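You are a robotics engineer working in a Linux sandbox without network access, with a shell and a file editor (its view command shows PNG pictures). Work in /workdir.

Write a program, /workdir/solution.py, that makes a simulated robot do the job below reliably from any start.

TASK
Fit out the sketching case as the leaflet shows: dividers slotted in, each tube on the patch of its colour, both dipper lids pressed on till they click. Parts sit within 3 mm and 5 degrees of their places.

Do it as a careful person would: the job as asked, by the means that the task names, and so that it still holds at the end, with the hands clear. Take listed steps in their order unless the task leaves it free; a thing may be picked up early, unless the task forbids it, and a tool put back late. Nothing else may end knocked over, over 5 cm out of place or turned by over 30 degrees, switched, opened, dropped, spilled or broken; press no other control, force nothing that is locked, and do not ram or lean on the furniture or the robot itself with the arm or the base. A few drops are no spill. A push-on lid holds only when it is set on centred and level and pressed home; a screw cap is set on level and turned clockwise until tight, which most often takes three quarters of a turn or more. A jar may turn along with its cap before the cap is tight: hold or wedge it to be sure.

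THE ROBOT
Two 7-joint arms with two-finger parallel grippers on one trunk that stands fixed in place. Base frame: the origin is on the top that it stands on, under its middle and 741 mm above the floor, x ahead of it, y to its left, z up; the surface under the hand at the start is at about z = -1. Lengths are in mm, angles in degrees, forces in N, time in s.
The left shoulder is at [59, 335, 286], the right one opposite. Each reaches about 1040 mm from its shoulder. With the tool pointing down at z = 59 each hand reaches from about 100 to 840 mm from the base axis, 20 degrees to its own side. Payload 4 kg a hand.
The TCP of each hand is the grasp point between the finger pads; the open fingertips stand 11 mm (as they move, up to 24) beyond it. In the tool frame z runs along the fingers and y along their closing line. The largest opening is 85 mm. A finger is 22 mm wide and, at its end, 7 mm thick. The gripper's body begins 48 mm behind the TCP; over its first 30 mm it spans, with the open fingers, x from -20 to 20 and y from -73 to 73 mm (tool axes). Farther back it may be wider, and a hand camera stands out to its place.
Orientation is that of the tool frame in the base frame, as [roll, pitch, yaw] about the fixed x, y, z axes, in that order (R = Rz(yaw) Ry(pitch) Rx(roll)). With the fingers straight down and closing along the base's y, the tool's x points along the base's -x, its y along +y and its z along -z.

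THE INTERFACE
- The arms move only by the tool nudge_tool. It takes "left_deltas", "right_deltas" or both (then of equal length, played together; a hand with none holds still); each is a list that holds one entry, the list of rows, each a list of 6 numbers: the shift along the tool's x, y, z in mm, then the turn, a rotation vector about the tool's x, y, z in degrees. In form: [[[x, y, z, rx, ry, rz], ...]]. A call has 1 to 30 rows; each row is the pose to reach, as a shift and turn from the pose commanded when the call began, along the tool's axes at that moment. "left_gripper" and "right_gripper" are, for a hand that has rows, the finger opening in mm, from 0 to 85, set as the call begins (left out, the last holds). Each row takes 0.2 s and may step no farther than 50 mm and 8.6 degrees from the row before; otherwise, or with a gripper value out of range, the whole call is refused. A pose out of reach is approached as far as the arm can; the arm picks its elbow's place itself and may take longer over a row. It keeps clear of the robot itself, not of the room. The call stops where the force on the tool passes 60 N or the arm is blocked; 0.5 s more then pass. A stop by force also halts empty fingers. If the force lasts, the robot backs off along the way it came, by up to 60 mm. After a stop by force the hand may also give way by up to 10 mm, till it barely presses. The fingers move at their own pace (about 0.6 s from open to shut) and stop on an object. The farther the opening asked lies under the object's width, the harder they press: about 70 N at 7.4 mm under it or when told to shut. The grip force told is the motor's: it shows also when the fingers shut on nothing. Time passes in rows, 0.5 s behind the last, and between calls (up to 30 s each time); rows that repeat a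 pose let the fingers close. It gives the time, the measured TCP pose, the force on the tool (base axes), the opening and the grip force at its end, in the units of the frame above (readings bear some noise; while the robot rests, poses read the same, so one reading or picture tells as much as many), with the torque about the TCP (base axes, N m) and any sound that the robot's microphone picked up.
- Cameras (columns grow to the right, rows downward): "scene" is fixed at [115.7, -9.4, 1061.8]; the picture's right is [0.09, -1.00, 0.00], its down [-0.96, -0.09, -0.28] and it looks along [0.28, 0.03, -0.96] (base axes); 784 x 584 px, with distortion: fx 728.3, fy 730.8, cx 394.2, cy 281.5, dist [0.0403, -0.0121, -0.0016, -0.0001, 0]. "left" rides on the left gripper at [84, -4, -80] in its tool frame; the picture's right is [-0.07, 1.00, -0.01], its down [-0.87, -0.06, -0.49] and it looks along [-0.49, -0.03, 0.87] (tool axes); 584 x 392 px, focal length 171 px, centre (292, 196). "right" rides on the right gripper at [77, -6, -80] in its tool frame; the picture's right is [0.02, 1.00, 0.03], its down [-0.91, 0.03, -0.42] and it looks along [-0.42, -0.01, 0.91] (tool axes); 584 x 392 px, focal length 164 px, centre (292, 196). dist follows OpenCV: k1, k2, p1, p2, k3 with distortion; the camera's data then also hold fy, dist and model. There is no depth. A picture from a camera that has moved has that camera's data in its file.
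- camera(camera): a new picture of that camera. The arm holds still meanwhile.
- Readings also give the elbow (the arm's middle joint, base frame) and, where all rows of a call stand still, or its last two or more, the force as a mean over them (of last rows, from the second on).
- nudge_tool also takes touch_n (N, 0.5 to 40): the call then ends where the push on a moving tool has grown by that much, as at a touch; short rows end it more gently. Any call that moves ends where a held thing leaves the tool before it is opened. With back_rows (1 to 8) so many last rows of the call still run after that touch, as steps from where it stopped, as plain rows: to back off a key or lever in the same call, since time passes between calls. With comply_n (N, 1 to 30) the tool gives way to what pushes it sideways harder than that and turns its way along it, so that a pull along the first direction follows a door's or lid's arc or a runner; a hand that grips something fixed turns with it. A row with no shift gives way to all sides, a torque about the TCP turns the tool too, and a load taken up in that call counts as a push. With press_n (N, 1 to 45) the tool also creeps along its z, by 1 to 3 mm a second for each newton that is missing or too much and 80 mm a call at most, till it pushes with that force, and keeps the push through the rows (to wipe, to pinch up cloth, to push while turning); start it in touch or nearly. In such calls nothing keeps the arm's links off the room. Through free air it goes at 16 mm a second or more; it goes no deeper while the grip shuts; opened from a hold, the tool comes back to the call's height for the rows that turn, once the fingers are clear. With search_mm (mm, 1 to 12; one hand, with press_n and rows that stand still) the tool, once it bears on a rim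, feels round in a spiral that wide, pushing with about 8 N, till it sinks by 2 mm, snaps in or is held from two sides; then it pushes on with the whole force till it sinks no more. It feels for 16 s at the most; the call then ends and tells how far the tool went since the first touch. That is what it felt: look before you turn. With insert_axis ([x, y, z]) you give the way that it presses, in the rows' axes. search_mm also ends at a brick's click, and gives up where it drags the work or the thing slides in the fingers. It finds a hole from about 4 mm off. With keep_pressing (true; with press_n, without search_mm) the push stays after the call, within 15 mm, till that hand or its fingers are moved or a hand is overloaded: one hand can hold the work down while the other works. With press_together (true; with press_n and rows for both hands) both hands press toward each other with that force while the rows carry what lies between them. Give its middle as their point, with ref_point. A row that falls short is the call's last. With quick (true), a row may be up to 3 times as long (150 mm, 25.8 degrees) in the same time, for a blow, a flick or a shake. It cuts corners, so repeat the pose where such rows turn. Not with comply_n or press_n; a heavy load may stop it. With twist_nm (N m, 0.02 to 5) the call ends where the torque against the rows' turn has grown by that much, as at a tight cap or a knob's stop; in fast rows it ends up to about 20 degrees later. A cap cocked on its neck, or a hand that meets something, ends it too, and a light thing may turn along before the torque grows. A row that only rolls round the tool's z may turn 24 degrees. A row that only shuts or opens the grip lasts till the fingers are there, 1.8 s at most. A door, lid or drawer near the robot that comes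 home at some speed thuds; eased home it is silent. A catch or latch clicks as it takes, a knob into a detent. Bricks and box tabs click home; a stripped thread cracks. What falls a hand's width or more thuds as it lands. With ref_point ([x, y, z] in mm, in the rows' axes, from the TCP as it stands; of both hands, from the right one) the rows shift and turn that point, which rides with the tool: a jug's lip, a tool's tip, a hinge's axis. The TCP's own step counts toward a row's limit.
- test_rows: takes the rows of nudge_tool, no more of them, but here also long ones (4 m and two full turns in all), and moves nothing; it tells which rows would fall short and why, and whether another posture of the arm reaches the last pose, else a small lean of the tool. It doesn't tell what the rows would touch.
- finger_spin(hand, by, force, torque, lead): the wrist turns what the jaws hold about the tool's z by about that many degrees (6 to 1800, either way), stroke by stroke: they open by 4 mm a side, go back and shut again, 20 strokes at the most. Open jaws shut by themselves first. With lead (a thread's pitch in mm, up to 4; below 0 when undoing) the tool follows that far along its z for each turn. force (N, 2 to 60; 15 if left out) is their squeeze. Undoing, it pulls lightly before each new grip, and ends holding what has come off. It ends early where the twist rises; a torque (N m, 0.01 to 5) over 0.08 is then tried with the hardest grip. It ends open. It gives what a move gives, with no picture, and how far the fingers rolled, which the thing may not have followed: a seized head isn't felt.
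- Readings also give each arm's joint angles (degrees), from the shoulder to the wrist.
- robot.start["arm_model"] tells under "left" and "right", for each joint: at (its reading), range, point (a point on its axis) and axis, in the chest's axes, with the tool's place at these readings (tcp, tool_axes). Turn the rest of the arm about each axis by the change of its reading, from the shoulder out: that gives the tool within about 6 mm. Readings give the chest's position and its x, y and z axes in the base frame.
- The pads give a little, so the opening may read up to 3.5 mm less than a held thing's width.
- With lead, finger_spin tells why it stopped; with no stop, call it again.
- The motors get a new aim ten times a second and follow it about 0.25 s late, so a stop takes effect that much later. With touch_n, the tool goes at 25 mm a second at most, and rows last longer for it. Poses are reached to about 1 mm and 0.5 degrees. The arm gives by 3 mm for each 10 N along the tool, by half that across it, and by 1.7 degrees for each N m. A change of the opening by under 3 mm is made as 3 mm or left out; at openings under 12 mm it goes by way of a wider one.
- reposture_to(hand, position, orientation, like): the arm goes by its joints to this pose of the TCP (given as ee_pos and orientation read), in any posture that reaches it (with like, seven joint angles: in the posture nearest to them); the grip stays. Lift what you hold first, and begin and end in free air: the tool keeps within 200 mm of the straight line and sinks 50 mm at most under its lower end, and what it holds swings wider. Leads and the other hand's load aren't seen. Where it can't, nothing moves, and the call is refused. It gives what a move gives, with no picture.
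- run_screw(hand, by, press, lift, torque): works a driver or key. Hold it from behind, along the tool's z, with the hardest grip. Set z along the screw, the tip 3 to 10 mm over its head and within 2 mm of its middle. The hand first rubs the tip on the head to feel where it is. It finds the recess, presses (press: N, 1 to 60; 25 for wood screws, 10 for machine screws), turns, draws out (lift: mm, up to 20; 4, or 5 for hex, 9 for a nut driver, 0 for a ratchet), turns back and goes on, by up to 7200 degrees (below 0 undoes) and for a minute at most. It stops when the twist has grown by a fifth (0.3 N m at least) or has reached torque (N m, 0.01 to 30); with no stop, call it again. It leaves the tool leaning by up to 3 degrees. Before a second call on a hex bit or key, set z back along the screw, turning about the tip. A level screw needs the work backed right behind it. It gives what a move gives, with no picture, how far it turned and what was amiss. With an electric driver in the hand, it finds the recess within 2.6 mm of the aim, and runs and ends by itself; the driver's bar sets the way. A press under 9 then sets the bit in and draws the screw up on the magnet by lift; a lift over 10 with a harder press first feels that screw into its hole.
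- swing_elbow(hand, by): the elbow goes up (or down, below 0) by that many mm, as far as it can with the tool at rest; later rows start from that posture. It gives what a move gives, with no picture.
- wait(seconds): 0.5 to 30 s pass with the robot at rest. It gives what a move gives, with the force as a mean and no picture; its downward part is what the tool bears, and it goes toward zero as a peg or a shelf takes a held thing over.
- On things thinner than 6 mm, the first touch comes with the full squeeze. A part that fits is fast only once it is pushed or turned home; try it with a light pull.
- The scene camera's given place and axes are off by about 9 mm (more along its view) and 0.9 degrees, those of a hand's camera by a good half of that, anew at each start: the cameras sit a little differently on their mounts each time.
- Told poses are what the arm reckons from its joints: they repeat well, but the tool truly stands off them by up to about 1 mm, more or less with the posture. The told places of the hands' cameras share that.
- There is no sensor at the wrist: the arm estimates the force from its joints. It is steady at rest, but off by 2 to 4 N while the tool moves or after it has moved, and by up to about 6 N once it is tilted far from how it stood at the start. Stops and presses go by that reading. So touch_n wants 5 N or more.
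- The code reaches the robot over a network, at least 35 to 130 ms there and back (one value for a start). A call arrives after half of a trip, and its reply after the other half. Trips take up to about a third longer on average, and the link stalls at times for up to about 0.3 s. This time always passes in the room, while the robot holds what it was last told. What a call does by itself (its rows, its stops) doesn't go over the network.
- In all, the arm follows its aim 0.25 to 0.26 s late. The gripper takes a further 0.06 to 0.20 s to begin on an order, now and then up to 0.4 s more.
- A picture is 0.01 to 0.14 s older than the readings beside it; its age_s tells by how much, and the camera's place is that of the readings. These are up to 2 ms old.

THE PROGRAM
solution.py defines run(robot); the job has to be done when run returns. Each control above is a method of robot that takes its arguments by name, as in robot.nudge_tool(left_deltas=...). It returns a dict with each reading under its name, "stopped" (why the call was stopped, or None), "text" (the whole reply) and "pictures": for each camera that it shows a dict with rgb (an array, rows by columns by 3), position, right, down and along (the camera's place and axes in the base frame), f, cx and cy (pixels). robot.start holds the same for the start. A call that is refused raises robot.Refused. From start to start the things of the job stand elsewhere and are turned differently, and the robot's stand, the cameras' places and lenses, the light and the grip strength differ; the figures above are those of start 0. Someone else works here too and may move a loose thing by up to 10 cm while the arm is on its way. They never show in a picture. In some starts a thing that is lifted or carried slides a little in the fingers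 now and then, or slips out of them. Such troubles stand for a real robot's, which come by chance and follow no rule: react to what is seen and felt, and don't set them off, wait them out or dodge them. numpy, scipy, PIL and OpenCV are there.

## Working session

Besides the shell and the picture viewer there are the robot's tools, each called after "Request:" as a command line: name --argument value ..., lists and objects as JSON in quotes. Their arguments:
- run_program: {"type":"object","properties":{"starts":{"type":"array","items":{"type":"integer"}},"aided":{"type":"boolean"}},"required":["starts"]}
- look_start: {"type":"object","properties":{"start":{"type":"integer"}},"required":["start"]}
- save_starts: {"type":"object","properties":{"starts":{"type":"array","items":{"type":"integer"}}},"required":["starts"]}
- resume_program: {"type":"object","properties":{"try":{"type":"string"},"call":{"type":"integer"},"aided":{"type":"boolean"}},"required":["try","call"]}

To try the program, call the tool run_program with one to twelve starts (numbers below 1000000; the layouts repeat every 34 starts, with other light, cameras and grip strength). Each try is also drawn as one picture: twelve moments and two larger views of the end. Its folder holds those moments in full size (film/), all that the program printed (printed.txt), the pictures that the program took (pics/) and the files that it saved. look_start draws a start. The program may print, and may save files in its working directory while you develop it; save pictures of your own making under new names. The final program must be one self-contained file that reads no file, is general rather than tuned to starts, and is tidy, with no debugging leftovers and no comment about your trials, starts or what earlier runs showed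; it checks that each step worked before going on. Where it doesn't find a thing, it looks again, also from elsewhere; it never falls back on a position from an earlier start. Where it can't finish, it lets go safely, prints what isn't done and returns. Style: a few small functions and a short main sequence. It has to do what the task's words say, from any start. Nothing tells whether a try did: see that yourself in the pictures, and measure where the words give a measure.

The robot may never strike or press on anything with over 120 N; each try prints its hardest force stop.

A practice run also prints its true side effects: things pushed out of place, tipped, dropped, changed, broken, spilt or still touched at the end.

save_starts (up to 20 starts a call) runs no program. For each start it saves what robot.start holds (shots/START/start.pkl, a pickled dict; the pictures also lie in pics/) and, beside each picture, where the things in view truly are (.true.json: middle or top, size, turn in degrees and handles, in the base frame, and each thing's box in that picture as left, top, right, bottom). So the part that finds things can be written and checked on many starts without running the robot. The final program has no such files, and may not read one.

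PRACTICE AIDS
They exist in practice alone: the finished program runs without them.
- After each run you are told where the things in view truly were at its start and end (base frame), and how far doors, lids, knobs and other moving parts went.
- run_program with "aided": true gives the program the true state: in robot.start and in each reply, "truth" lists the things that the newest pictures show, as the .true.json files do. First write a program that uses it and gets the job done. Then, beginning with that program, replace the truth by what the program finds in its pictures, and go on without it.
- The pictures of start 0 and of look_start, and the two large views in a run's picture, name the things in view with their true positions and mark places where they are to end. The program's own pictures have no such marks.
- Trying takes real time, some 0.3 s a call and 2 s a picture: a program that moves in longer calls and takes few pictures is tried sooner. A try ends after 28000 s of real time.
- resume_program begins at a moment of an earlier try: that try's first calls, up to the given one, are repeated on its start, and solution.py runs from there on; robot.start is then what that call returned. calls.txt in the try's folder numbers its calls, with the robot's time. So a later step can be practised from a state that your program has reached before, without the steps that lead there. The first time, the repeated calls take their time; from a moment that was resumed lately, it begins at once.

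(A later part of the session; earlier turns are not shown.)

```bash
cd /workdir && cat src/b_zdebug.py src/z_debug.py src/c_parts.py
```

```text
import pickle, time, re  #D
np.set_printoptions(suppress=True, precision=2, linewidth=250)  #D
LOG, SEEN, STATE = [], [], {}  #D
def log(*a):  #D
    if not LOG: LOG.append(open('log.txt', 'w'))  #D
    print(*[re.sub(r' +', ' ', str(np.round(x, 2) if isinstance(x, (float, np.floating)) else x)) for x in a], file=LOG[0], flush=True)  #D
def trace(arm, reply):  #D
    STATE['reply'] = reply  #D
    if reply['t'] > 0: STATE['calls'] = STATE.get('calls', 0) + 1  #D
    known = ('left', 'right', 'chest', 'text', 'pictures', 'stopped', 'truth', 'arm_model')  #D
    extra = {k: v for k, v in reply.items() if k != 't' and not k.startswith(known)}  #D
    at = arm.pose if arm.room is None else inverse(arm.room.pose) @ arm.pose  #D
    log('   .', STATE.get('calls'), arm.name[0], 't', reply['t'], at[:3, 3], 'az', heading(at[:, 0]), swing(-UP, at[:3, 2])[:2], 'F', arm.force, 'M', arm.torque, 'w', arm.opening, arm.squeeze, 'J', arm.joints.round().astype(int), (arm.stopped or '').split('as much as')[0], extra or '')  #D
def record(arm, view, reply):  #D
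    STATE['truth'] = reply.get('truth', [])  #D
    STATE['calls'] = view.number = STATE.get('calls', 0) + 1  #D
    SEEN.append(dict(n=view.number, hand=arm.name, tool=arm.pose, w=arm.opening, truth=STATE['truth'], held=arm.held and (arm.held.shape.name, arm.held.pose)))  #D
    log('   . %d picture' % view.number)  #D
    save()  #D
def told(part, frame):  #D
    p = inverse(frame) @ part.pose  #D
    s = '%s %s yaw %.1f tilt %s support %.2f' % (part.shape.name, p[:3, 3].round(1), heading(p[:, 0]), swing(UP, p[:3, 2])[:2].round(1), part.support)  #D
    return s  #D
def dump(bench, name):  #D
    log('====', name, 'call', STATE['calls'], 'cpu', time.process_time())  #D
    STATE['bench'] = bench  #D
    STATE.setdefault('moments', {})[STATE['calls']] = dict(case=bench.case.pose, loose=[(p.shape.name, p.pose) for p in bench.loose], found=[s.found for s in bench.seats])  #D
    save()  #D
def save():  #D
    bench = STATE.get('bench')  #D
    if bench: start = bench.arms[0].robot.start  #D
    if bench: pickle.dump(dict(seen=SEEN, moments=STATE['moments'], model=start['arm_model'], chest=start['chest position'], scale=bench.scale, board=bench.board, case=bench.case.pose, lens={a.name: (a.lens.mount, a.lens.balance) for a in bench.arms}), open('state.pkl', 'wb'))  #D
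def true_one(kind, pose):  #D
    near = [t for t in STATE['truth'] if all(w in t['name'] for w in kind.name.split()) and 'centre' in t]  #D
    return min(near, key=lambda t: norm(t['centre'] - pose[:3, 3]), default=None)  #D
def true_hold(arm, pose):  #D
    t = true_one(arm.held.shape, pose)  #D
    if t: log('truehold', arm.held.shape.name, (t['centre'] - pose[:3, 3]) @ arm.pose[:3, :3], 'tilt', t.get('tilt'), norm(swing(pose[:3, 2], UP)))  #D
def true_seat(bench, seat):  #D
    pose = bench.case.pose @ seat.pose; t = true_one(seat.kind, pose)  #D
    if t: log('trueseat', seat.kind.name, (t['centre'] - pose[:3, 3]) @ pose[:3, :3], 'yaw', (t.get('yaw', 0) - heading(pose[:, 0]) + 45) % 90 - 45, 'tilt', t.get('tilt'))  #D
def guarded(f):  #D
    def g(robot):  #D
        try: f(robot)  #D
        except Exception as e:  #D
            import traceback; log(traceback.format_exc()); print('CRASH', repr(e))  #D
    return g  #D
run = guarded(run)  #D
# ---------------------------------------------------------------- the kit, at a scale of 1
# The case's frame lies in the middle of its floor, x away from the handle, y toward the yellow patch.

PAINTS = ('yellow', 'red', 'blue', 'green', 'white')
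COLUMNS = 52.56 * np.array([2, 1, 0, -1, -2])
SHORT_SLOTS = 52.56 * np.array([-1.5, -.5, .5, 1.5])
LONG_SLOTS, SHORT_NOTCHES, BRUSH_RESTS = (.93, -52.73), (-24.45, -78.08), (-71.43, -93.5)
TUBE_ROW, CELL_ROW, WALL_TOP, BOARD, TABLE = 55.64, -25.9, 28.57, -5.5, -17.3


def spans(half_length, gaps, half_gap):
    ends = sorted([-half_length, *(gap + side * half_gap for gap in gaps for side in (-1, 1)), half_length])
    return list(zip(ends[::2], ends[1::2]))


def lying(*rings):
    return lathe(*rings, sides=16)[:, [2, 0, 1]]


def divider(colour, half_length, notches, side, chamfer):
    """A plate with notches in its upper (side 1) or lower (side -1) edge."""
    solids = [(colour, box([-half_length, half_length], [-1.9, 1.9], [-11.2 * side, -.55 * side]))]
    for a, b in spans(half_length, notches, 2.68):
        cut_a, cut_b = (chamfer * (side < 0 or abs(end) < half_length) for end in (a, b))
        outline = [(a, -.55), (b, -.55), (b, 9.2), (b - cut_b, 11.2), (a + cut_a, 11.2), (a, 9.2)]
        solids.append((colour, [(x, y, side * z) for x, z in outline for y in (-1.9, 1.9)]))
    return solids


def empty_case():
    height = [.25, WALL_TOP]
    walls = [box(xs, [-134.28, 134.28], height) for xs in ([-118.69, -108.48], [113.2, 118.69])]
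    walls += [box([108.48, 113.2], ys, height) for ys in spans(134.28, SHORT_SLOTS, 2.62)]
    for side in (-1, 1):
        walls.append(box([-118.69, 118.69], [side * 134.28, side * 139.89], height))
        walls += [box(xs, [side * 129.57, side * 134.28], height) for xs in spans(108.48, LONG_SLOTS, 2.62)]
    rests = [np.r_[box([x], [y - 3.9, y + 3.9], [.2, 13.6]), box([x + side * 10.1], [y - 3.9, y + 3.9], [.2, 23.1])]
             for x in BRUSH_RESTS for y in (-49.9, 49.9) for side in (-1, 1)]
    floor, handle = box([-108, 108], [-129, 129], [BOARD, -.7]), box([-143, -119.5], [-46, 46], [7, 16])
    return ([('walnut', wall) for wall in walls] + PATCHES + [('beech', rest) for rest in rests]
            + [(None, floor), (None, handle)])


def tube(paint):
    rings = (-46, 16.8, 1), (-39.3, 16.8, 1), (3.6, 13.3, 9.25), (16.7, 12.7, 11.2), (28.7, 12.1)
    body = [(colour, lying(a, (b[0] - .1, *b[1:]))) for colour, a, b in zip(('white', paint) * 2, rings, rings[1:])]
    if paint == 'white':
        body = [(paint, lying(*rings[:2])), (paint, lying(*rings[1:]))]
    return body[::-1] + [(None, lying((28.7, 11.6), (33.1, 7.15))), ('black', lying((33.2, 7.35), (45.7, 7.35)))]


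PATCHES = [(paint, box(TUBE_ROW + np.array([-46.33, 46.33]), [y - 18.98, y + 18.98], [-.04, 0]))
           for paint, y in zip(PAINTS, COLUMNS)]
GROUND = [(None, box([-195.5, 168.5], [-385, 385], [TABLE, BOARD])), ('birch', box([-900, 900], [-450, 450], [-60, TABLE]))]
SOLIDS = {
    'long divider': divider('birch', 133, SHORT_SLOTS, 1, .85),
    'short divider': divider('beech', 86.43, SHORT_NOTCHES, -1, 1.75),
    'brush': [('maroon', lying((-81.5, 3.4), (-72, 4.55), (15, 4.5), (33.6, 4.1))),
              ('brass', lying((33.7, 4.2), (60.6, 3.25))), ('beech', lying((60.6, 3.25), (70, 3.25), (81.2, .3)))],
    **{paint + ' tube': tube(paint) for paint in PAINTS},
    'soap': [('pink', lathe((-12.25, 18.6), (-9.75, 21.08), (9.75, 21.08), (12.25, 18.6)))],
    'tape': [('teal', lathe((-11.15, 20.95), (11.15, 20.95))), ('walnut', lathe((11.2, 12.7), (11.24, 12.7)))],
    'sponge': [('orange', lathe((-13.3, 18.15), (-10.3, 21.15), (10.3, 21.15), (13.3, 18.15)))],
    'lid': [('black', lathe((-5.9, 21.2), (5.88, 20.95))), ('steel', lathe((5.86, 21), (5.9, 21)))],
    'dipper': [('steel', lathe((-15.6, 20), (8.9, 20.2), (10.4, 17.6))), ('steel', lathe((10.4, 17.6), (15.6, 17.6))),
               ('steel', lathe((15.65, 16.1), (15.69, 16.1)))]}
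GRIPS = {  # squeeze below the width; then, best first: heights of the fingertips, places along the part, rolls
    'long divider': (9, (-7,), (0, -52, 52), (0, 5, 10, 15)), 'short divider': (9, (-7,), (6, 25, -4), (0, 4, 8, 11, 14, 18)),
    'brush': (4, (-3.5,), (0, 15, -15, 30), (0,)), 'tube': (3.5, (-4.5,), (22, 14, 0, -12, -24), (0, 12, 24, 36)),
    'dipper': (3.5, (3.4,), (0,), (0,)), 'lid': (3.5, (-3.4,), (0,), (0,)), 'soap': (3.5, (4.7,), (0,), (0,)),
    'tape': (3.5, (6,), (0,), (0,)), 'sponge': (4.5, (4.8,), (0,), (0,))}
PRESSES = {  # where the fingertips bear on a long part: along it, height, lean, opening
    'long divider': (0, 11.2, 0, 0), 'short divider': (6, 11.2, 0, 0), 'brush': (0, 3.7, 0, 5), 'tube': (16, 9.5, -5, 13)}


class Hold(Thing):
    """A part between the pads, with its pose in the tool's frame."""

    def __init__(self, kind, pose, width):
        super().__init__(kind, pose)
        self.width = width


class Grasp:
    """A way to take a part: the tool's pose on it, and the hold that this gives."""

    def __init__(self, kind, tips, roll, attitude, cost):
        points = moved(inverse(tips @ turn(x=roll) @ attitude), kind.points)
        flat = kind.family == 'divider'
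        width = 2 * kind.half[1] if flat else np.ptp(points[(abs(points[:, 0]) < 11) & (points[:, 2] < 0), 1])
        back = attitude @ shift(z=-fingertip(width))
        self.tool, self.cost, self.spare = tips @ turn(x=roll) @ back, cost, flat * abs(roll) / 3
        self.hold = Hold(kind, inverse(tips @ back if flat else self.tool), width)  # a plate turns flat to the pads


class Kind(Shape):
    """One sort of part at the kit's scale: how it rests, which turns leave it the same, how it can be held."""

    def __init__(self, name, scale):
        super().__init__(SOLIDS[name], scale)
        self.name, self.family, self.half = name, name.split()[-1], self.corners.max(0)
        self.round = self.family not in ('divider', 'tube', 'brush')
        slope = turn(y=-8 if self.family == 'tube' else 0)
        self.rest = self.resting(slope)
        spins = range(0, 360, 15 if self.round else 180 if name == 'long divider' else 360)
        rolls = range(0, 360, 15 if name == 'brush' else 360 if self.family in ('divider', 'dipper', 'lid') else 180)
        self.symmetries = [turn(z=spin) @ turn(x=roll) for spin in spins for roll in rolls]
        self.notches = scale * {'long divider': box(SHORT_SLOTS, [0], [6]),
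                                'short divider': box(SHORT_NOTCHES, [0], [-4])}.get(name, np.zeros((0, 3)))
        self.fixable = np.array([1, 1, 1, name != 'brush', 1, not self.round]) + 1e-3
        self.squeeze, (height,), places, rolls = GRIPS.get(name) or GRIPS[self.family]
        self.grasps = [Grasp(self, shift(along * scale, 0, height * scale) @ inverse(slope), roll,
                             pointing_down(azimuth, pitch), 2 * rank + abs(pitch) / 3 + abs(roll) / 3 + blind)
                       for rank, along in enumerate(places)
                       for azimuth, blind in ((180, 0), (0, 6 * (self.family == 'tube')))[:2 - self.round]
                       for pitch in range(-45, 46, 15) for roll in {*rolls, *np.negative(rolls)}]
        along, height, lean, self.straddle = PRESSES.get(name) or PRESSES.get(self.family, (0, self.half[2] / scale, 0, 12))
        self.pressing = shift(along * scale, 0, height * scale) @ pointing_down(0, lean) @ shift(z=-fingertip(self.straddle))

    def resting(self, attitude):
        return shift(z=-moved(attitude, self.corners)[:, 2].min()) @ attitude


class Seat:
    """Where a part belongs in the case's frame, and where it was found once it had been put there."""

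    def __init__(self, kind, pose, base=None):
        self.kind, self.pose, self.base, self.found = kind, pose, base, None

    def on_base(self):
        """The seat, centred on the part that it lies on, if there is one."""
        return Seat(self.kind, shift(*(self.base.found - self.pose)[:2, 3]) @ self.pose) if self.base else self


def leaflet(scale):
    """The seats in the order of the leaflet's steps."""
    kinds = {name: Kind(name, scale) for name in SOLIDS}

    def seat(name, x, y, z=0., yaw=0., base=None):
        return Seat(kinds[name], shift(x * scale, y * scale, z * scale) @ turn(z=yaw) @ kinds[name].rest, base)
    dippers = [seat('dipper', CELL_ROW, y) for y in COLUMNS[:2]]
    return ([seat('long divider', x, 0, yaw=90) for x in LONG_SLOTS]
            + [seat('short divider', 25.6, y, .3) for y in SHORT_SLOTS]
            + [seat(paint + ' tube', TUBE_ROW, y) for paint, y in zip(PAINTS, COLUMNS)][::-1]
            + dippers + [seat('lid', CELL_ROW, y, 24.6, base=dipper) for y, dipper in zip(COLUMNS, dippers)]
            + [seat(name, CELL_ROW, y) for name, y in zip(('soap', 'tape', 'sponge'), COLUMNS[::-1])]
            + [seat('brush', x, 0, 14.7, -90) for x in BRUSH_RESTS])
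```

```bash
cd /workdir && cat src/d_search.py src/e_arm.py src/f_bench.py
```

```text
# ---------------------------------------------------------------- finding parts

GRID = 1.5


def edge_field(image, noise):
    """The edges of an image as two maps (cosine and sine of twice their direction), fading out at the noise."""
    gx, gy = (cv2.Sobel(image, -1, 1 - k, k, scale=.25).reshape(*image.shape[:2], -1) for k in (0, 1))
    energy = (gx * gx + gy * gy).sum(2) + noise ** 2
    return [(gx * gx - gy * gy).sum(2) / energy, 2 * (gx * gy).sum(2) / energy]


class Plans:
    """Edges and colours in level planes round a frame, as a mean over views: sharp for what lies in the plane."""

    def __init__(self, views, frame, extent):
        xs, ys = np.meshgrid(*(np.arange(-half, half, GRID) for half in extent))
        self.views, self.frame, self.points, self.made = views, frame, np.dstack([xs, ys, 0 * xs]), {}

    def at(self, height, colours):
        key = round(height), *colours
        if key not in self.made:
            points = moved(self.frame @ shift(z=height), self.points)
            coarse, total, weights = points[2::5, 2::5], 0, .05
            for view in self.views:
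                rays = view.pose[:3, 3] - coarse
                seen = view.sees(coarse.reshape(-1, 3)).reshape(coarse.shape[:2])
                weight = cv2.resize(np.float32(seen * ramp(rays[..., 2] / norm(rays) ** 3, 2e-6, 2e-5)), points.shape[1::-1])
                rgb = view.colours(view.project(points))
                total = total + weight * np.array(edge_field(rgb, 12) + [likeness(rgb, colour) for colour in colours])
                weights = weights + weight
            self.made[key] = np.float32(total / weights)
        return self.made[key]


def correlate(maps, filters):
    return sum(cv2.filter2D(m, -1, f, borderType=cv2.BORDER_CONSTANT) for m, f in zip(maps, filters))


def templates(shape, colours, attitude):
    """What the plan maps should show of a shape in that attitude, as one filter for each map."""
    half = int(norm(shape.corners).max() / GRID) + 6
    masks, edges = {colour: np.zeros((2 * half + 1,) * 2, np.float32) for colour in colours}, 0
    for colour, hull in zip(shape.colours, shape.hulls):
        if colour in masks:
            mask = np.zeros((2 * half + 1,) * 2, np.uint8)
            corners = np.int32(16 * (moved(attitude, hull.points)[:, :2] / GRID + half))
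            mask = np.float32(cv2.fillConvexPoly(mask, cv2.convexHull(corners), 255, cv2.LINE_AA, 4)) / 255
            masks[colour], edges = np.maximum(masks[colour], mask), edges + np.array(edge_field(mask, .7))
    filters, area = list(edges / np.hypot(*edges).sum()), sum(mask.sum() ** .5 for mask in masks.values())
    for colour, mask in masks.items():
        ring = cv2.dilate(mask, np.ones((9, 9))) - mask
        contrast = 0 if colour == 'steel' else .7
        filters.append((mask / mask.sum() - contrast * ring / ring.sum()) * mask.sum() ** .5 / area)
    return filters


def stances(kind, scale, fallen):
    """The poses over a point of the board that a part may have: as it is laid out, or after a fall."""
    if kind.family in ('divider', 'brush') and not fallen:
        yaws, height = ((0,), 13) if kind.family == 'divider' else ((-90, 90), 8)
        return [shift(z=height * scale) @ turn(z=yaw + skew) for yaw in yaws for skew in np.arange(-12, 12.1, 1.5)]
    if kind.round:
        poses = [kind.rest] + [turn(z=yaw) @ kind.resting(turn(y=90)) for yaw in range(0, 360 * fallen, 20)]
    elif kind.family == 'divider':
        poses = [turn(z=yaw) @ kind.resting(turn(x=roll)) for roll in (0, 90) for yaw in range(0, 180, 2)]
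    else:
        poses = [turn(z=yaw) @ kind.rest for yaw in range(0, 360, 15 if kind.family == 'tube' else 4)]
    return [shift(z=level * scale) @ pose for level in (TABLE, BOARD, 6, 22)[:2 + 2 * fallen] for pose in poses]


def sightings(kind, plans, poses):
    """Likely poses of a part, best first."""
    colours = sorted({colour for colour in kind.colours if colour})
    scores = []
    for pose in poses:
        top = moved(pose, kind.corners)[:, 2].max()
        maps = plans.at(top if kind.round or kind.family == 'divider' else pose[2, 3], colours)
        scores.append(correlate(maps, templates(kind, colours, pose)))
    best, which = np.max(scores, 0), np.argmax(scores, 0)
    while best.max() > .12:
        peak = np.unravel_index(best.argmax(), best.shape)
        pose = shift(*plans.points[peak]) @ poses[which[peak]]
        STATE['score'] = best[peak]  #D
        yield plans.frame @ pose
        offsets = (plans.points - plans.points[peak]) @ pose[:3, :3]
        best[(abs(offsets) < .6 * kind.half + 8).all(2)] = 0


def nearest_views(views, point, count=6):
    seeing = [view for view in views if view.sees(point + box([-12, 12], [-12, 12], [0])).all()]
    return sorted(seeing, key=lambda view: norm(view.pose[:3, 3] - point))[:count]


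def settled(kind, pose, ground):
    """The pose in which a part would rest there, be it level or leaning over the board's edge."""
    pose, (low, high) = inverse(ground.pose) @ pose, ground.shape.hulls[0].points[[0, -1]]
    for step in (4, .5):
        leans = Rotation.from_rotvec(step * box(range(-8, 9), range(-8, 9), [0]), degrees=True).as_matrix()
        points = kind.points @ (leans @ pose[:3, :3]).transpose(0, 2, 1) + pose[:3, 3]
        on_board = ((points > low) & (points < high))[..., :2].all(2)
        rises = (np.where(on_board, high[2], low[2]) - points[..., 2]).max(1)
        pose[:3, :3] = leans[rises.argmin()] @ pose[:3, :3]
        pose[2, 3] += rises.min()
    return ground.pose @ pose


def best_of(things):
    return max(things, key=lambda thing: thing.support)


def notch_contrast(kind, pose, views):
    """How much the places where a divider would have its notches differ from the wood beside them."""
    total = 0
    for view, notch in itertools.product(views, kind.notches):
        face = np.sign(moved(inverse(pose), view.pose[:3, 3])[1]) * kind.half[1]
        spots = moved(pose, notch + box([0, -5.5, 5.5], [face], [0]))
        if view.sees(spots).all():
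            rgb = view.colours(view.project(spots)[None])[0]
            total += norm(rgb[1:] - rgb[0]).min()
    return total


def identify(kind, pose, views, others, ground=None):
    """The best fit of a part near a pose; one that rests on the ground, else at the pose's height, is preferred."""
    def resting_near(start):
        start = settled(kind, start, ground) if ground else start
        return fit(kind, start, views, kind.fixable * [8, 8, .7, .5, .5, 10], (4, 3, 2, 1.5), others)

    def free_near(start, reaches):
        return fit(kind, start, views, kind.fixable * [8, 8, 6, 12, 12, 10], reaches, others)
    pivot = moved(pose, [0, 0, kind.half[2] * kind.round])
    steps = [(0, 0, 0), *box([-3.5, 3.5], [-3.5, 3.5], [0])]
    leans = [(0, 0, 0)] + [side * pose[:3, k] * min(20, 900 / kind.half[1 - k]) for k in (0, 1) for side in (-1, 1)]
    resting = resting_near(best_of(resting_near(shift(*step) @ pose) for step in steps).pose)
    leaning = [free_near(about(pivot, lean) @ pose, (7, 5, 3, 2)) for lean in leans]
    free = free_near(best_of([resting] + leaning).pose, (3, 2, 2, 1.5))
    STATE['both'] = np.array([resting.support, free.support])  #D
    part = resting if resting.support > (1.05 if kind.half[0] > 60 else .9) * free.support else free
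    if kind.family == 'divider':
        ways = [part.pose @ turn(*half_turn) for half_turn in 180 * np.eye(4)[:, :3]]
        STATE['notch'] = np.array([notch_contrast(kind, way, views) for way in ways]).round()  #D
        part = free_near(max(ways, key=lambda way: notch_contrast(kind, way, views)), (3, 2, 1.5))
    return part


# ---------------------------------------------------------------- the arms

WRIST = np.array([[0, 0, -310, 52], [0, 0, -255, 46], [0, 0, -205, 46], [0, 0, -160, 46], [0, 0, -110, 40],
                  [45, 0, -185, 45], [92, -4, -92, 26]], float)  # balls round the wrist and camera: x, y, z, radius
POST = np.array([[0, 0, 10, 55], [0, 0, 70, 60], [-20, 0, 200, 40], [-40, 0, 320, 40]], float)
JOINT_STIFFNESS, TOOL_GIVE = 1.28e6, .3  # N mm per radian, mm per N
FINGER = Shape([('black', [(x, y, z) for x in (-half, half) for y, z in outline]) for half, outline in (
    (11, [(0, 0), (7, 0), (7, -37), (0, -37)]), (7, [(7.1, -.5), (11.5, -4), (13.5, -8), (14, -30)]),
    (15, [(14.1, -30), (33, -42), (7, -42)]))])


def pointing_down(azimuth, lean=0.):
    """The tool's attitude with its camera on the side of that azimuth, leaning toward the camera."""
    return turn(z=azimuth) @ turn(y=-lean) @ turn(x=180)


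def finger_points(opening, finger=FINGER.points):
    """Points on the outside of the fingers and their links, in the tool's frame."""
    knuckle = box([-15, 15], [61.5 + .14 * opening], [-63, -72])
    points = np.r_[finger + [0, opening / 2, fingertip(opening)], knuckle]
    return np.r_[points, points * [1, -1, 1]]


def gap(balls, others):
    return (norm(balls[:, None, :3] - others[:, :3]) - balls[:, None, 3] - others[:, 3]).min()


def clearance(thing, balls):
    return (thing.distance(balls[:, :3]) - balls[:, 3]).min()


class Arm:
    """One arm: its readings, its model, and moves that keep clear of the room and of the other arm."""

    def __init__(self, robot, name):
        self.robot, self.name, self.side, self.lens = robot, name, 1 if name == 'left' else -1, Lens()
        self.model = {key: np.array(value, float) for key, value in robot.start['arm_model'][name].items()}
        self.chest = np.array(robot.start['chest position'])
        self.shoulder = self.chest + self.model['point'][0]
        self.column = np.array([[*self.shoulder[:2], z, 50] for z in range(0, 300, 35)])
        self.room = self.clutter = self.partner = self.held = None
        self.clicked = False
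        self.read(robot.start)

    def read(self, reply):
        def own(key):
            return np.array(reply[f'{self.name}_{key}'], float)
        self.pose = shift(*own('ee_pos'))
        self.pose[:3, :3] = Rotation.from_euler('xyz', own('orientation'), degrees=True).as_matrix()
        self.joints, self.force, self.torque = own('joint angles'), own('contact_force'), own('ft_torque')
        self.opening, self.squeeze = float(own('width')), float(own('finger_force'))
        self.stopped = reply['stopped']
        self.clicked |= 'snap' in reply.get('heard', '')
        trace(self, reply)  #D

    def view_from(self, reply):
        return View(reply['pictures'][self.name], self.pose, self.opening, self.lens)

    def picture(self):
        reply = self.robot.camera(camera=self.name)
        view = self.view_from(reply); record(self, view, reply); return view  #D
        return self.view_from(reply)

    def chain(self, joints):
        """The tool's pose, and a point on each joint's axis with its direction."""
        pose, points, axes = shift(*self.chest), [], []
        for point, axis, angle in zip(self.model['point'], self.model['axis'], joints - self.model['at']):
            points.append(moved(pose, point))
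            axes.append(pose[:3, :3] @ axis)
            pose = pose @ about(point, axis * angle)
        tool = shift(*self.model['tcp'])
        tool[:3, :3] = self.model['tool_axes'].T
        return pose @ tool, np.array(points), np.array(axes)

    def solve(self, pose, joints):
        """Joint angles near the given ones that reach the pose well inside their ranges, or None."""
        mobility = np.array([1, 1, .2, 1, .7, 1, 1])
        for _ in range(20):
            tool, points, axes = self.chain(joints)
            error = np.r_[pose[:3, 3] - tool[:3, 3], 300 * np.radians(rotvec(pose @ inverse(tool)))]
            if norm(error) < .5:
                joints = wrap(joints)
                low, high = self.model['range'].T
                return joints if (joints > low + [4, 4, 4, 16, 4, 4, 4]).all() and (joints < high - 4).all() else None
            jacobian = np.r_[np.cross(axes, tool[:3, 3] - points).T, 300 * axes.T] * mobility
            step = jacobian.T @ np.linalg.solve(jacobian @ jacobian.T + 50 * np.eye(6), error)
            joints = joints + np.degrees(mobility * step) * min(1, .5 / abs(step).max())
        return None

    def balls(self, joints, opening=None):
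        """Balls that cover the arm's links, and balls that cover the hand and what it holds."""
        tool, points, _ = self.chain(joints)
        links = np.c_[np.r_[np.linspace(points[1], points[3], 8)[2:], np.linspace(points[3], points[5], 6)],
                      np.linspace(62, 48, 12)]
        fine = finger_points(opening or self.opening, FINGER.corners)
        if self.held:
            fine = np.r_[fine, moved(self.held.pose, self.held.shape.corners)]
        return links, np.c_[moved(tool, np.r_[WRIST[:, :3], fine]), np.r_[WRIST[:, 3], np.zeros(len(fine))]]

    def clearances(self, joints, opening=None):
        """The free space round the links and round the hand."""
        robot = np.vstack([*self.partner.balls(self.partner.joints), self.partner.column, POST])
        links, hand = self.balls(joints, opening)
        return (min(clearance(self.room, links), gap(links, robot) - 12),
                min(clearance(self.room, hand), gap(hand, np.r_[robot, self.column]) - 12,
                    clearance(self.clutter, hand[:len(WRIST)]) + 15))

    def posture(self, pose, margin=15, opening=None):
        """Joint angles that reach the pose with that much free space, or None."""
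        azimuth = heading(moved(pose, WRIST[0, :3]) - self.shoulder)
        upright = turn(*swing(pose[:3, 2], -UP)) @ pose
        roll = self.side * wrap(azimuth - heading(upright[:, 0]))
        best, most = None, 5
        for twist in (0, 15, -20, 35, -40, 55):
            joints = self.solve(pose, np.array([-self.side * azimuth - .8 * twist, 35, twist, 100, 0, 45, roll]))
            if joints is not None:
                links, hand = self.clearances(joints, opening)
                if hand < margin:
                    return None
                if links > most:
                    best, most = joints, links
                if most > 45:
                    break
        return best

    def reaches(self, pose):
        """Whether the arm can come straight down to a pose."""
        return all(self.posture(shift(z=rise) @ pose) is not None for rise in (0, 55))

    def way_is_free(self, *stops):
        def free_space(joints):
            return np.r_[self.clearances(joints), clearance(self.clutter, self.balls(joints)[1])]
        needed = np.minimum(np.minimum(free_space(stops[0]), free_space(stops[-1])) - 2, [25, 15, 5])
        return all((free_space(joints) > needed).all() for a, b in zip(stops, stops[1:])
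                   for joints in np.linspace(a, b, int(abs(b - a).max() / 6) + 3))

    def raised(self, joints):
        higher = self.solve(shift(z=90) @ self.chain(joints)[0], joints)
        return joints if higher is None else higher

    def routes(self, goal):
        """Ways to a posture: the direct one first, then from above, then by places over the middle of the work."""
        yield [goal]
        up, over = self.raised(self.joints), self.raised(goal)
        yield from ([(up + over) / 2, goal], [up, over, goal])
        for place in ((0, 60, 170), (-60, -120, 170), (-60, 0, 260), (-60, 120, 380), (0, -150, 380)):
            point = moved(self.room.pose, place)
            hub = self.posture(shift(*point) @ pointing_down(heading(point - self.shoulder)))
            if hub is not None:
                first, last = np.r_[hub[:6], self.joints[6]], np.r_[hub[:6], goal[6]]
                yield from ([(first + last) / 2, goal], [first, last, goal], [up, first, last, over, goal])

    def visit(self, pose, margin=15):
        """Go through free air to a pose; tells whether there was a way."""
        joints = self.posture(pose, margin)
        if joints is None:
            return False
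        if abs(joints - self.joints).max() < 12 and self.way_is_free(self.joints, joints):
            self.move(pose)
            return True
        for route in self.routes(joints):
            if self.way_is_free(self.joints, *route):
                with contextlib.suppress(self.robot.Refused):
                    for stop in route:
                        self.reposture(pose if stop is joints else self.chain(stop)[0], stop)
                    return True
                log('refused')  #D
        return False

    def travel(self, pose, margin=15):
        if not self.visit(pose, margin):
            raise Trouble('the arm has no free way there')

    def reposture(self, pose, joints):
        angles = Rotation.from_matrix(pose[:3, :3]).as_euler('xyz', degrees=True)
        self.read(self.robot.reposture_to(hand=self.name, position=pose[:3, 3].tolist(),
                                          orientation=angles.tolist(), like=joints.tolist()))
        if self.stopped:
            raise Trouble(self.stopped)

    def play(self, rows, **options):
        self.read(self.robot.nudge_tool(**{self.name + '_deltas': [np.array(rows).tolist()]}, **options))

    def feel(self, *poses, speed=200., **options):
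        """Go straight through the poses, as far as the tool gets."""
        rows = []
        for start, goal in zip((self.pose, *poses), poses):
            step = difference(start, goal)
            count = min(int(max(norm(step[:3]) / (.2 * speed), norm(step[3:]) / 8)) + 1, 29 // len(poses))
            rows += [difference(self.pose, nudged(start, step * (k + 1) / count)) for k in range(count)]
        self.play(rows + rows[-1:], **options)

    def move(self, *poses, **options):
        """Go straight through the poses, to the end."""
        self.feel(*poses, **options)
        if self.stopped or norm(difference(self.pose, poses[-1])[:3]) > 15:
            raise Trouble(self.stopped or 'the arm fell short')

    def bear(self, force):
        """Push down by about that much more, aiming so that the arm's give doesn't shove the tool sideways."""
        tool, points, axes = self.chain(self.joints)
        levers = np.cross(axes, tool[:3, 3] - points)
        self.feel(shift(*-force * (levers[:, 2] @ levers / JOINT_STIFFNESS + TOOL_GIVE * UP)) @ self.pose, speed=15)

    def grip(self, opening):
        self.play(np.zeros((1, 6)), **{self.name + '_gripper': float(np.clip(opening, 0, 85))})

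    def look(self, target, distance, azimuth, lean=0., spread=(0, 30, -30, 60, -60, 100, -100, 140, -140)):
        """A picture of a point from about that side, as a list that is empty if no such pose is in reach."""
        for extra in spread:
            pose = shift(*target) @ pointing_down(azimuth + extra, lean) @ shift(.17 * distance - 80, 0, 80 - distance)
            if self.visit(pose, 20):
                return [self.picture()]
        return []


# ---------------------------------------------------------------- the bench

ROOM = Shape([  # what the arms keep out of, round the middle of the board: wall, leaflet, cabinet
    (None, box([-2000, 2000], [432, 900], [-900, 2000])),
    (None, np.r_[box([195, 440], [-265, 265], [TABLE]), box([328, 410], [-265, 265], [262])]),
    (None, box([120, 900], [-1200, -475], [-900, 170]))])
CLUTTER = Shape([(None, box([-900, 900], [-900, 900], [-100, 42]))])
OPEN_VIEWS = [(160, -60, 90), (190, -200, 90), (190, -330, 90), (60, -330, 90), (60, -200, 90), (-70, -200, 90),
              (-70, -330, 90), (-190, -310, 90), (-200, -180, 90), (-190, -50, 90)]  # x, y, the camera's side
RACK_VIEWS = [(-190, 50, 90), (160, 70, 90), (30, 210, 90), (70, 200, -90), (30, 310, -90), (-130, 280, -90), (-110, 170, -90)]
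SEEN_WELL = .3


def spot_case(view):
    """A score and a rough pose for the case, from its coloured patches in one picture."""
    patches, plans, found = Shape(PATCHES[:4]), Plans([view], shift(450, 0, 12), (400, 400)), []
    for yaw in (*range(-15, 16, 3), *range(165, 196, 3)):
        score = correlate(plans.at(0, PAINTS[:4])[2:], templates(patches, PAINTS[:4], turn(z=yaw))[2:])
        peak = np.unravel_index(score.argmax(), score.shape)
        found.append((score[peak], plans.frame @ shift(*plans.points[peak]) @ turn(z=yaw)))
    return max(found, key=lambda entry: entry[0])


class Bench:
    """The arms, the case and the parts, as far as they are known."""

    def __init__(self, robot):
        self.arms = left, right = Arm(robot, 'left'), Arm(robot, 'right')
        left.partner, right.partner = right, left
        score, pose = max((spot_case(arm.view_from(robot.start)) for arm in self.arms), key=lambda entry: entry[0])
        log('spot', score, pose[:3, 3], heading(pose[:, 0]))  #D
        self.scale, self.case = 1., Thing(None, pose)
        self.set_board(pose)
        self.rack_arm, self.open_arm = (left, right) if pose[0, 0] > 0 else (right, left)
        self.ground, self.seats, self.loose, self.last_place = None, [], [], pose[:3, 3]
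        self.outward = heading(pose[:, 0] * np.sign(pose[0, 0]))

    def set_board(self, pose):
        self.board = shift(*pose[:3, 3]) @ turn(z=heading(pose[:, 0]))
        for arm in self.arms:
            arm.room, arm.clutter = Thing(ROOM, self.board), Thing(CLUTTER, self.board)

    def rise(self, arm):
        """Lift a hand straight up, clear of all that lies on the table."""
        lift = self.board[2, 3] + 85 - arm.pose[2, 3]
        if lift > 3:
            arm.move(shift(z=lift / 4) @ arm.pose, shift(z=lift) @ arm.pose, speed=100)

    def park(self, arm):
        """Take an arm up and aside, out of the other one's way."""
        along = moved(inverse(self.board), arm.shoulder)[0] + 350 * np.sign(self.board[0, 0])
        place = moved(self.board, [along, 310 if arm is self.rack_arm else -400, 320])
        if norm(place - arm.pose[:3, 3]) > 10:
            arm.travel(shift(*place) @ pointing_down(self.outward))

    def calibrate(self, arm):
        """Look at the empty case from all sides, to learn its place and size and how the camera sits."""
        target = moved(self.case.pose, [35, 15, 0])
        azimuth, views = heading(target - arm.shoulder), []
        for distance, side, lean in ((260, 130, 10), (170, 90, 25), (170, 20, -10), (200, -60, 25), (170, -100, 0),
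                                     (190, -150, 20)):
            views += arm.look(target, distance, azimuth - arm.side * side, lean)
        case, scale = calibrate(PATCHES[:4], self.scale, self.case.pose, views, (20, 14, 10, 6, 4),
                                [30, 30, 15, .01, .01, 5, 4, 4, 6, .5, .5, .5, .002])
        case, scale = calibrate(PATCHES[:4], scale, case.pose, views, (4, 3, 2),
                                [30, 30, 15, .1, .1, 5, 8, 8, 12, 1, 1, 1, .1])
        white = moved(case.pose, scale * box(np.linspace(15, 85, 8), [-95, -100, -105], [0]))
        seen = np.median([view.colours(view.project(white)[None])[0] for view in views], (0, 1))
        arm.lens.balance = np.float32([185, 180, 170] / seen)
        self.case, self.scale = calibrate(empty_case(), scale, case.pose, views, (3, 2, 2, 1.5, 1.5),
                                          [30, 30, 15, .1, .1, 5, 8, 8, 12, 1, 1, 1, .1])
        log('cal', arm.name, len(views), self.case.position, rotvec(self.case.pose), '%.4f' % self.scale, difference(np.eye(4), arm.lens.mount), seen)  #D
        return views

    def take_stock(self):
        """Learn where the case and all the parts are."""
        views = []
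        for arm in (self.open_arm, self.rack_arm):
            self.park(arm.partner)
            views += self.calibrate(arm)
            self.set_board(self.case.pose)
            views += self.survey(arm)
        self.ground, self.seats = Thing(Shape(GROUND, self.scale), self.board), leaflet(self.scale)
        plans = Plans(views, self.board, (320, 450))
        for kind in sorted(dict.fromkeys(seat.kind for seat in self.seats), key=lambda k: k.name == 'dipper'):
            self.search(kind, plans, fallen=False)

    def survey(self, arm, turned=0):
        views = []
        for x, y, azimuth in RACK_VIEWS if arm is self.rack_arm else OPEN_VIEWS:
            views += arm.look(moved(self.board, [x, y, 0]), 195, heading(self.board[:, 0]) + azimuth + turned)
        return views

    def placed(self):
        return [Thing(seat.kind, self.case.pose @ seat.found) for seat in self.seats if seat.found is not None]

    def around(self, point, reach=100, but=None):
        """The known things near a point."""
        return [thing for thing in (self.case, *self.loose, *self.placed())
                if thing is not but and thing.distance(point[None])[0] < reach]

    def missing(self, kind):
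        return (sum(seat.kind is kind and seat.found is None for seat in self.seats)
                - sum(part.shape is kind for part in self.loose))

    def lose(self, part):
        """Forget where a loose part lies; it would be looked for there first."""
        self.loose.remove(part)
        self.last_place = part.position

    def search(self, kind, plans, fallen):
        """Add the missing parts of a kind that show in the plans to the known ones."""
        def vacant(pose):
            inside = (abs(moved(inverse(self.case.pose), pose[:3, 3])[:2]) < self.case.shape.corners.max(0)[:2]).all()
            return (fallen or not inside) and not self.around(pose[:3, 3], 1 if fallen else 6)
        poses, found = itertools.islice(sightings(kind, plans, stances(kind, self.scale, fallen)), 40), []
        for pose in itertools.islice(filter(vacant, poses), self.missing(kind) + 2):
            views = nearest_views(plans.views, pose[:3, 3])
            if len(views) > 1:
                found.append(identify(kind, pose, views, self.around(pose[:3, 3]), self.ground))
        for part in sorted(found, key=lambda thing: -thing.support):
            if part.support > SEEN_WELL and self.missing(kind) and vacant(part.pose):
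                self.loose.append(part)
            log('found' if part in self.loose else '  not', told(part, self.board))  #D

    def arms_for(self, point):
        """The arms, the one on the point's side first."""
        return (self.rack_arm, self.open_arm)[::1 if moved(inverse(self.board), point)[1] > 40 else -1]

    def look_for(self, kind):
        """Find a lost part: round the place where it was last, then all over the table from two sides."""
        arm = self.arms_for(self.last_place)[0]
        self.park(arm.partner)
        arm.grip(85)
        frame = self.board @ shift(*moved(inverse(self.board), self.last_place)[:2])
        views = [view for spot in box([-60, 60], [-70, 70], [0])[[0, 1, 3, 2]]
                 for view in arm.look(moved(frame, spot), 210, heading(arm.pose[:, 0]))]
        for turned in (None, 0, 60):
            for arm in (arm, arm.partner) if turned is not None else ():
                self.park(arm.partner)
                arm.grip(85)
                views += self.survey(arm, turned)
            plans = Plans(views, *((frame, (220, 220)) if turned is None else (self.board, (350, 450))))
            for fallen in (False, True):
                self.search(kind, plans, fallen)
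                if not self.missing(kind):
                    return

    def follow_case(self, views, others=()):
        case = fit(self.case.shape, self.case.pose, views, [5, 5, 1, .05, .05, 2], (6, 4, 2, 1.5), [*self.placed(), *others])
        log('case', difference(self.case.pose, case.pose), 'support', case.support)  #D
        if case.support < .2:
            raise Trouble('the case is not where it was')
        self.case = case
```

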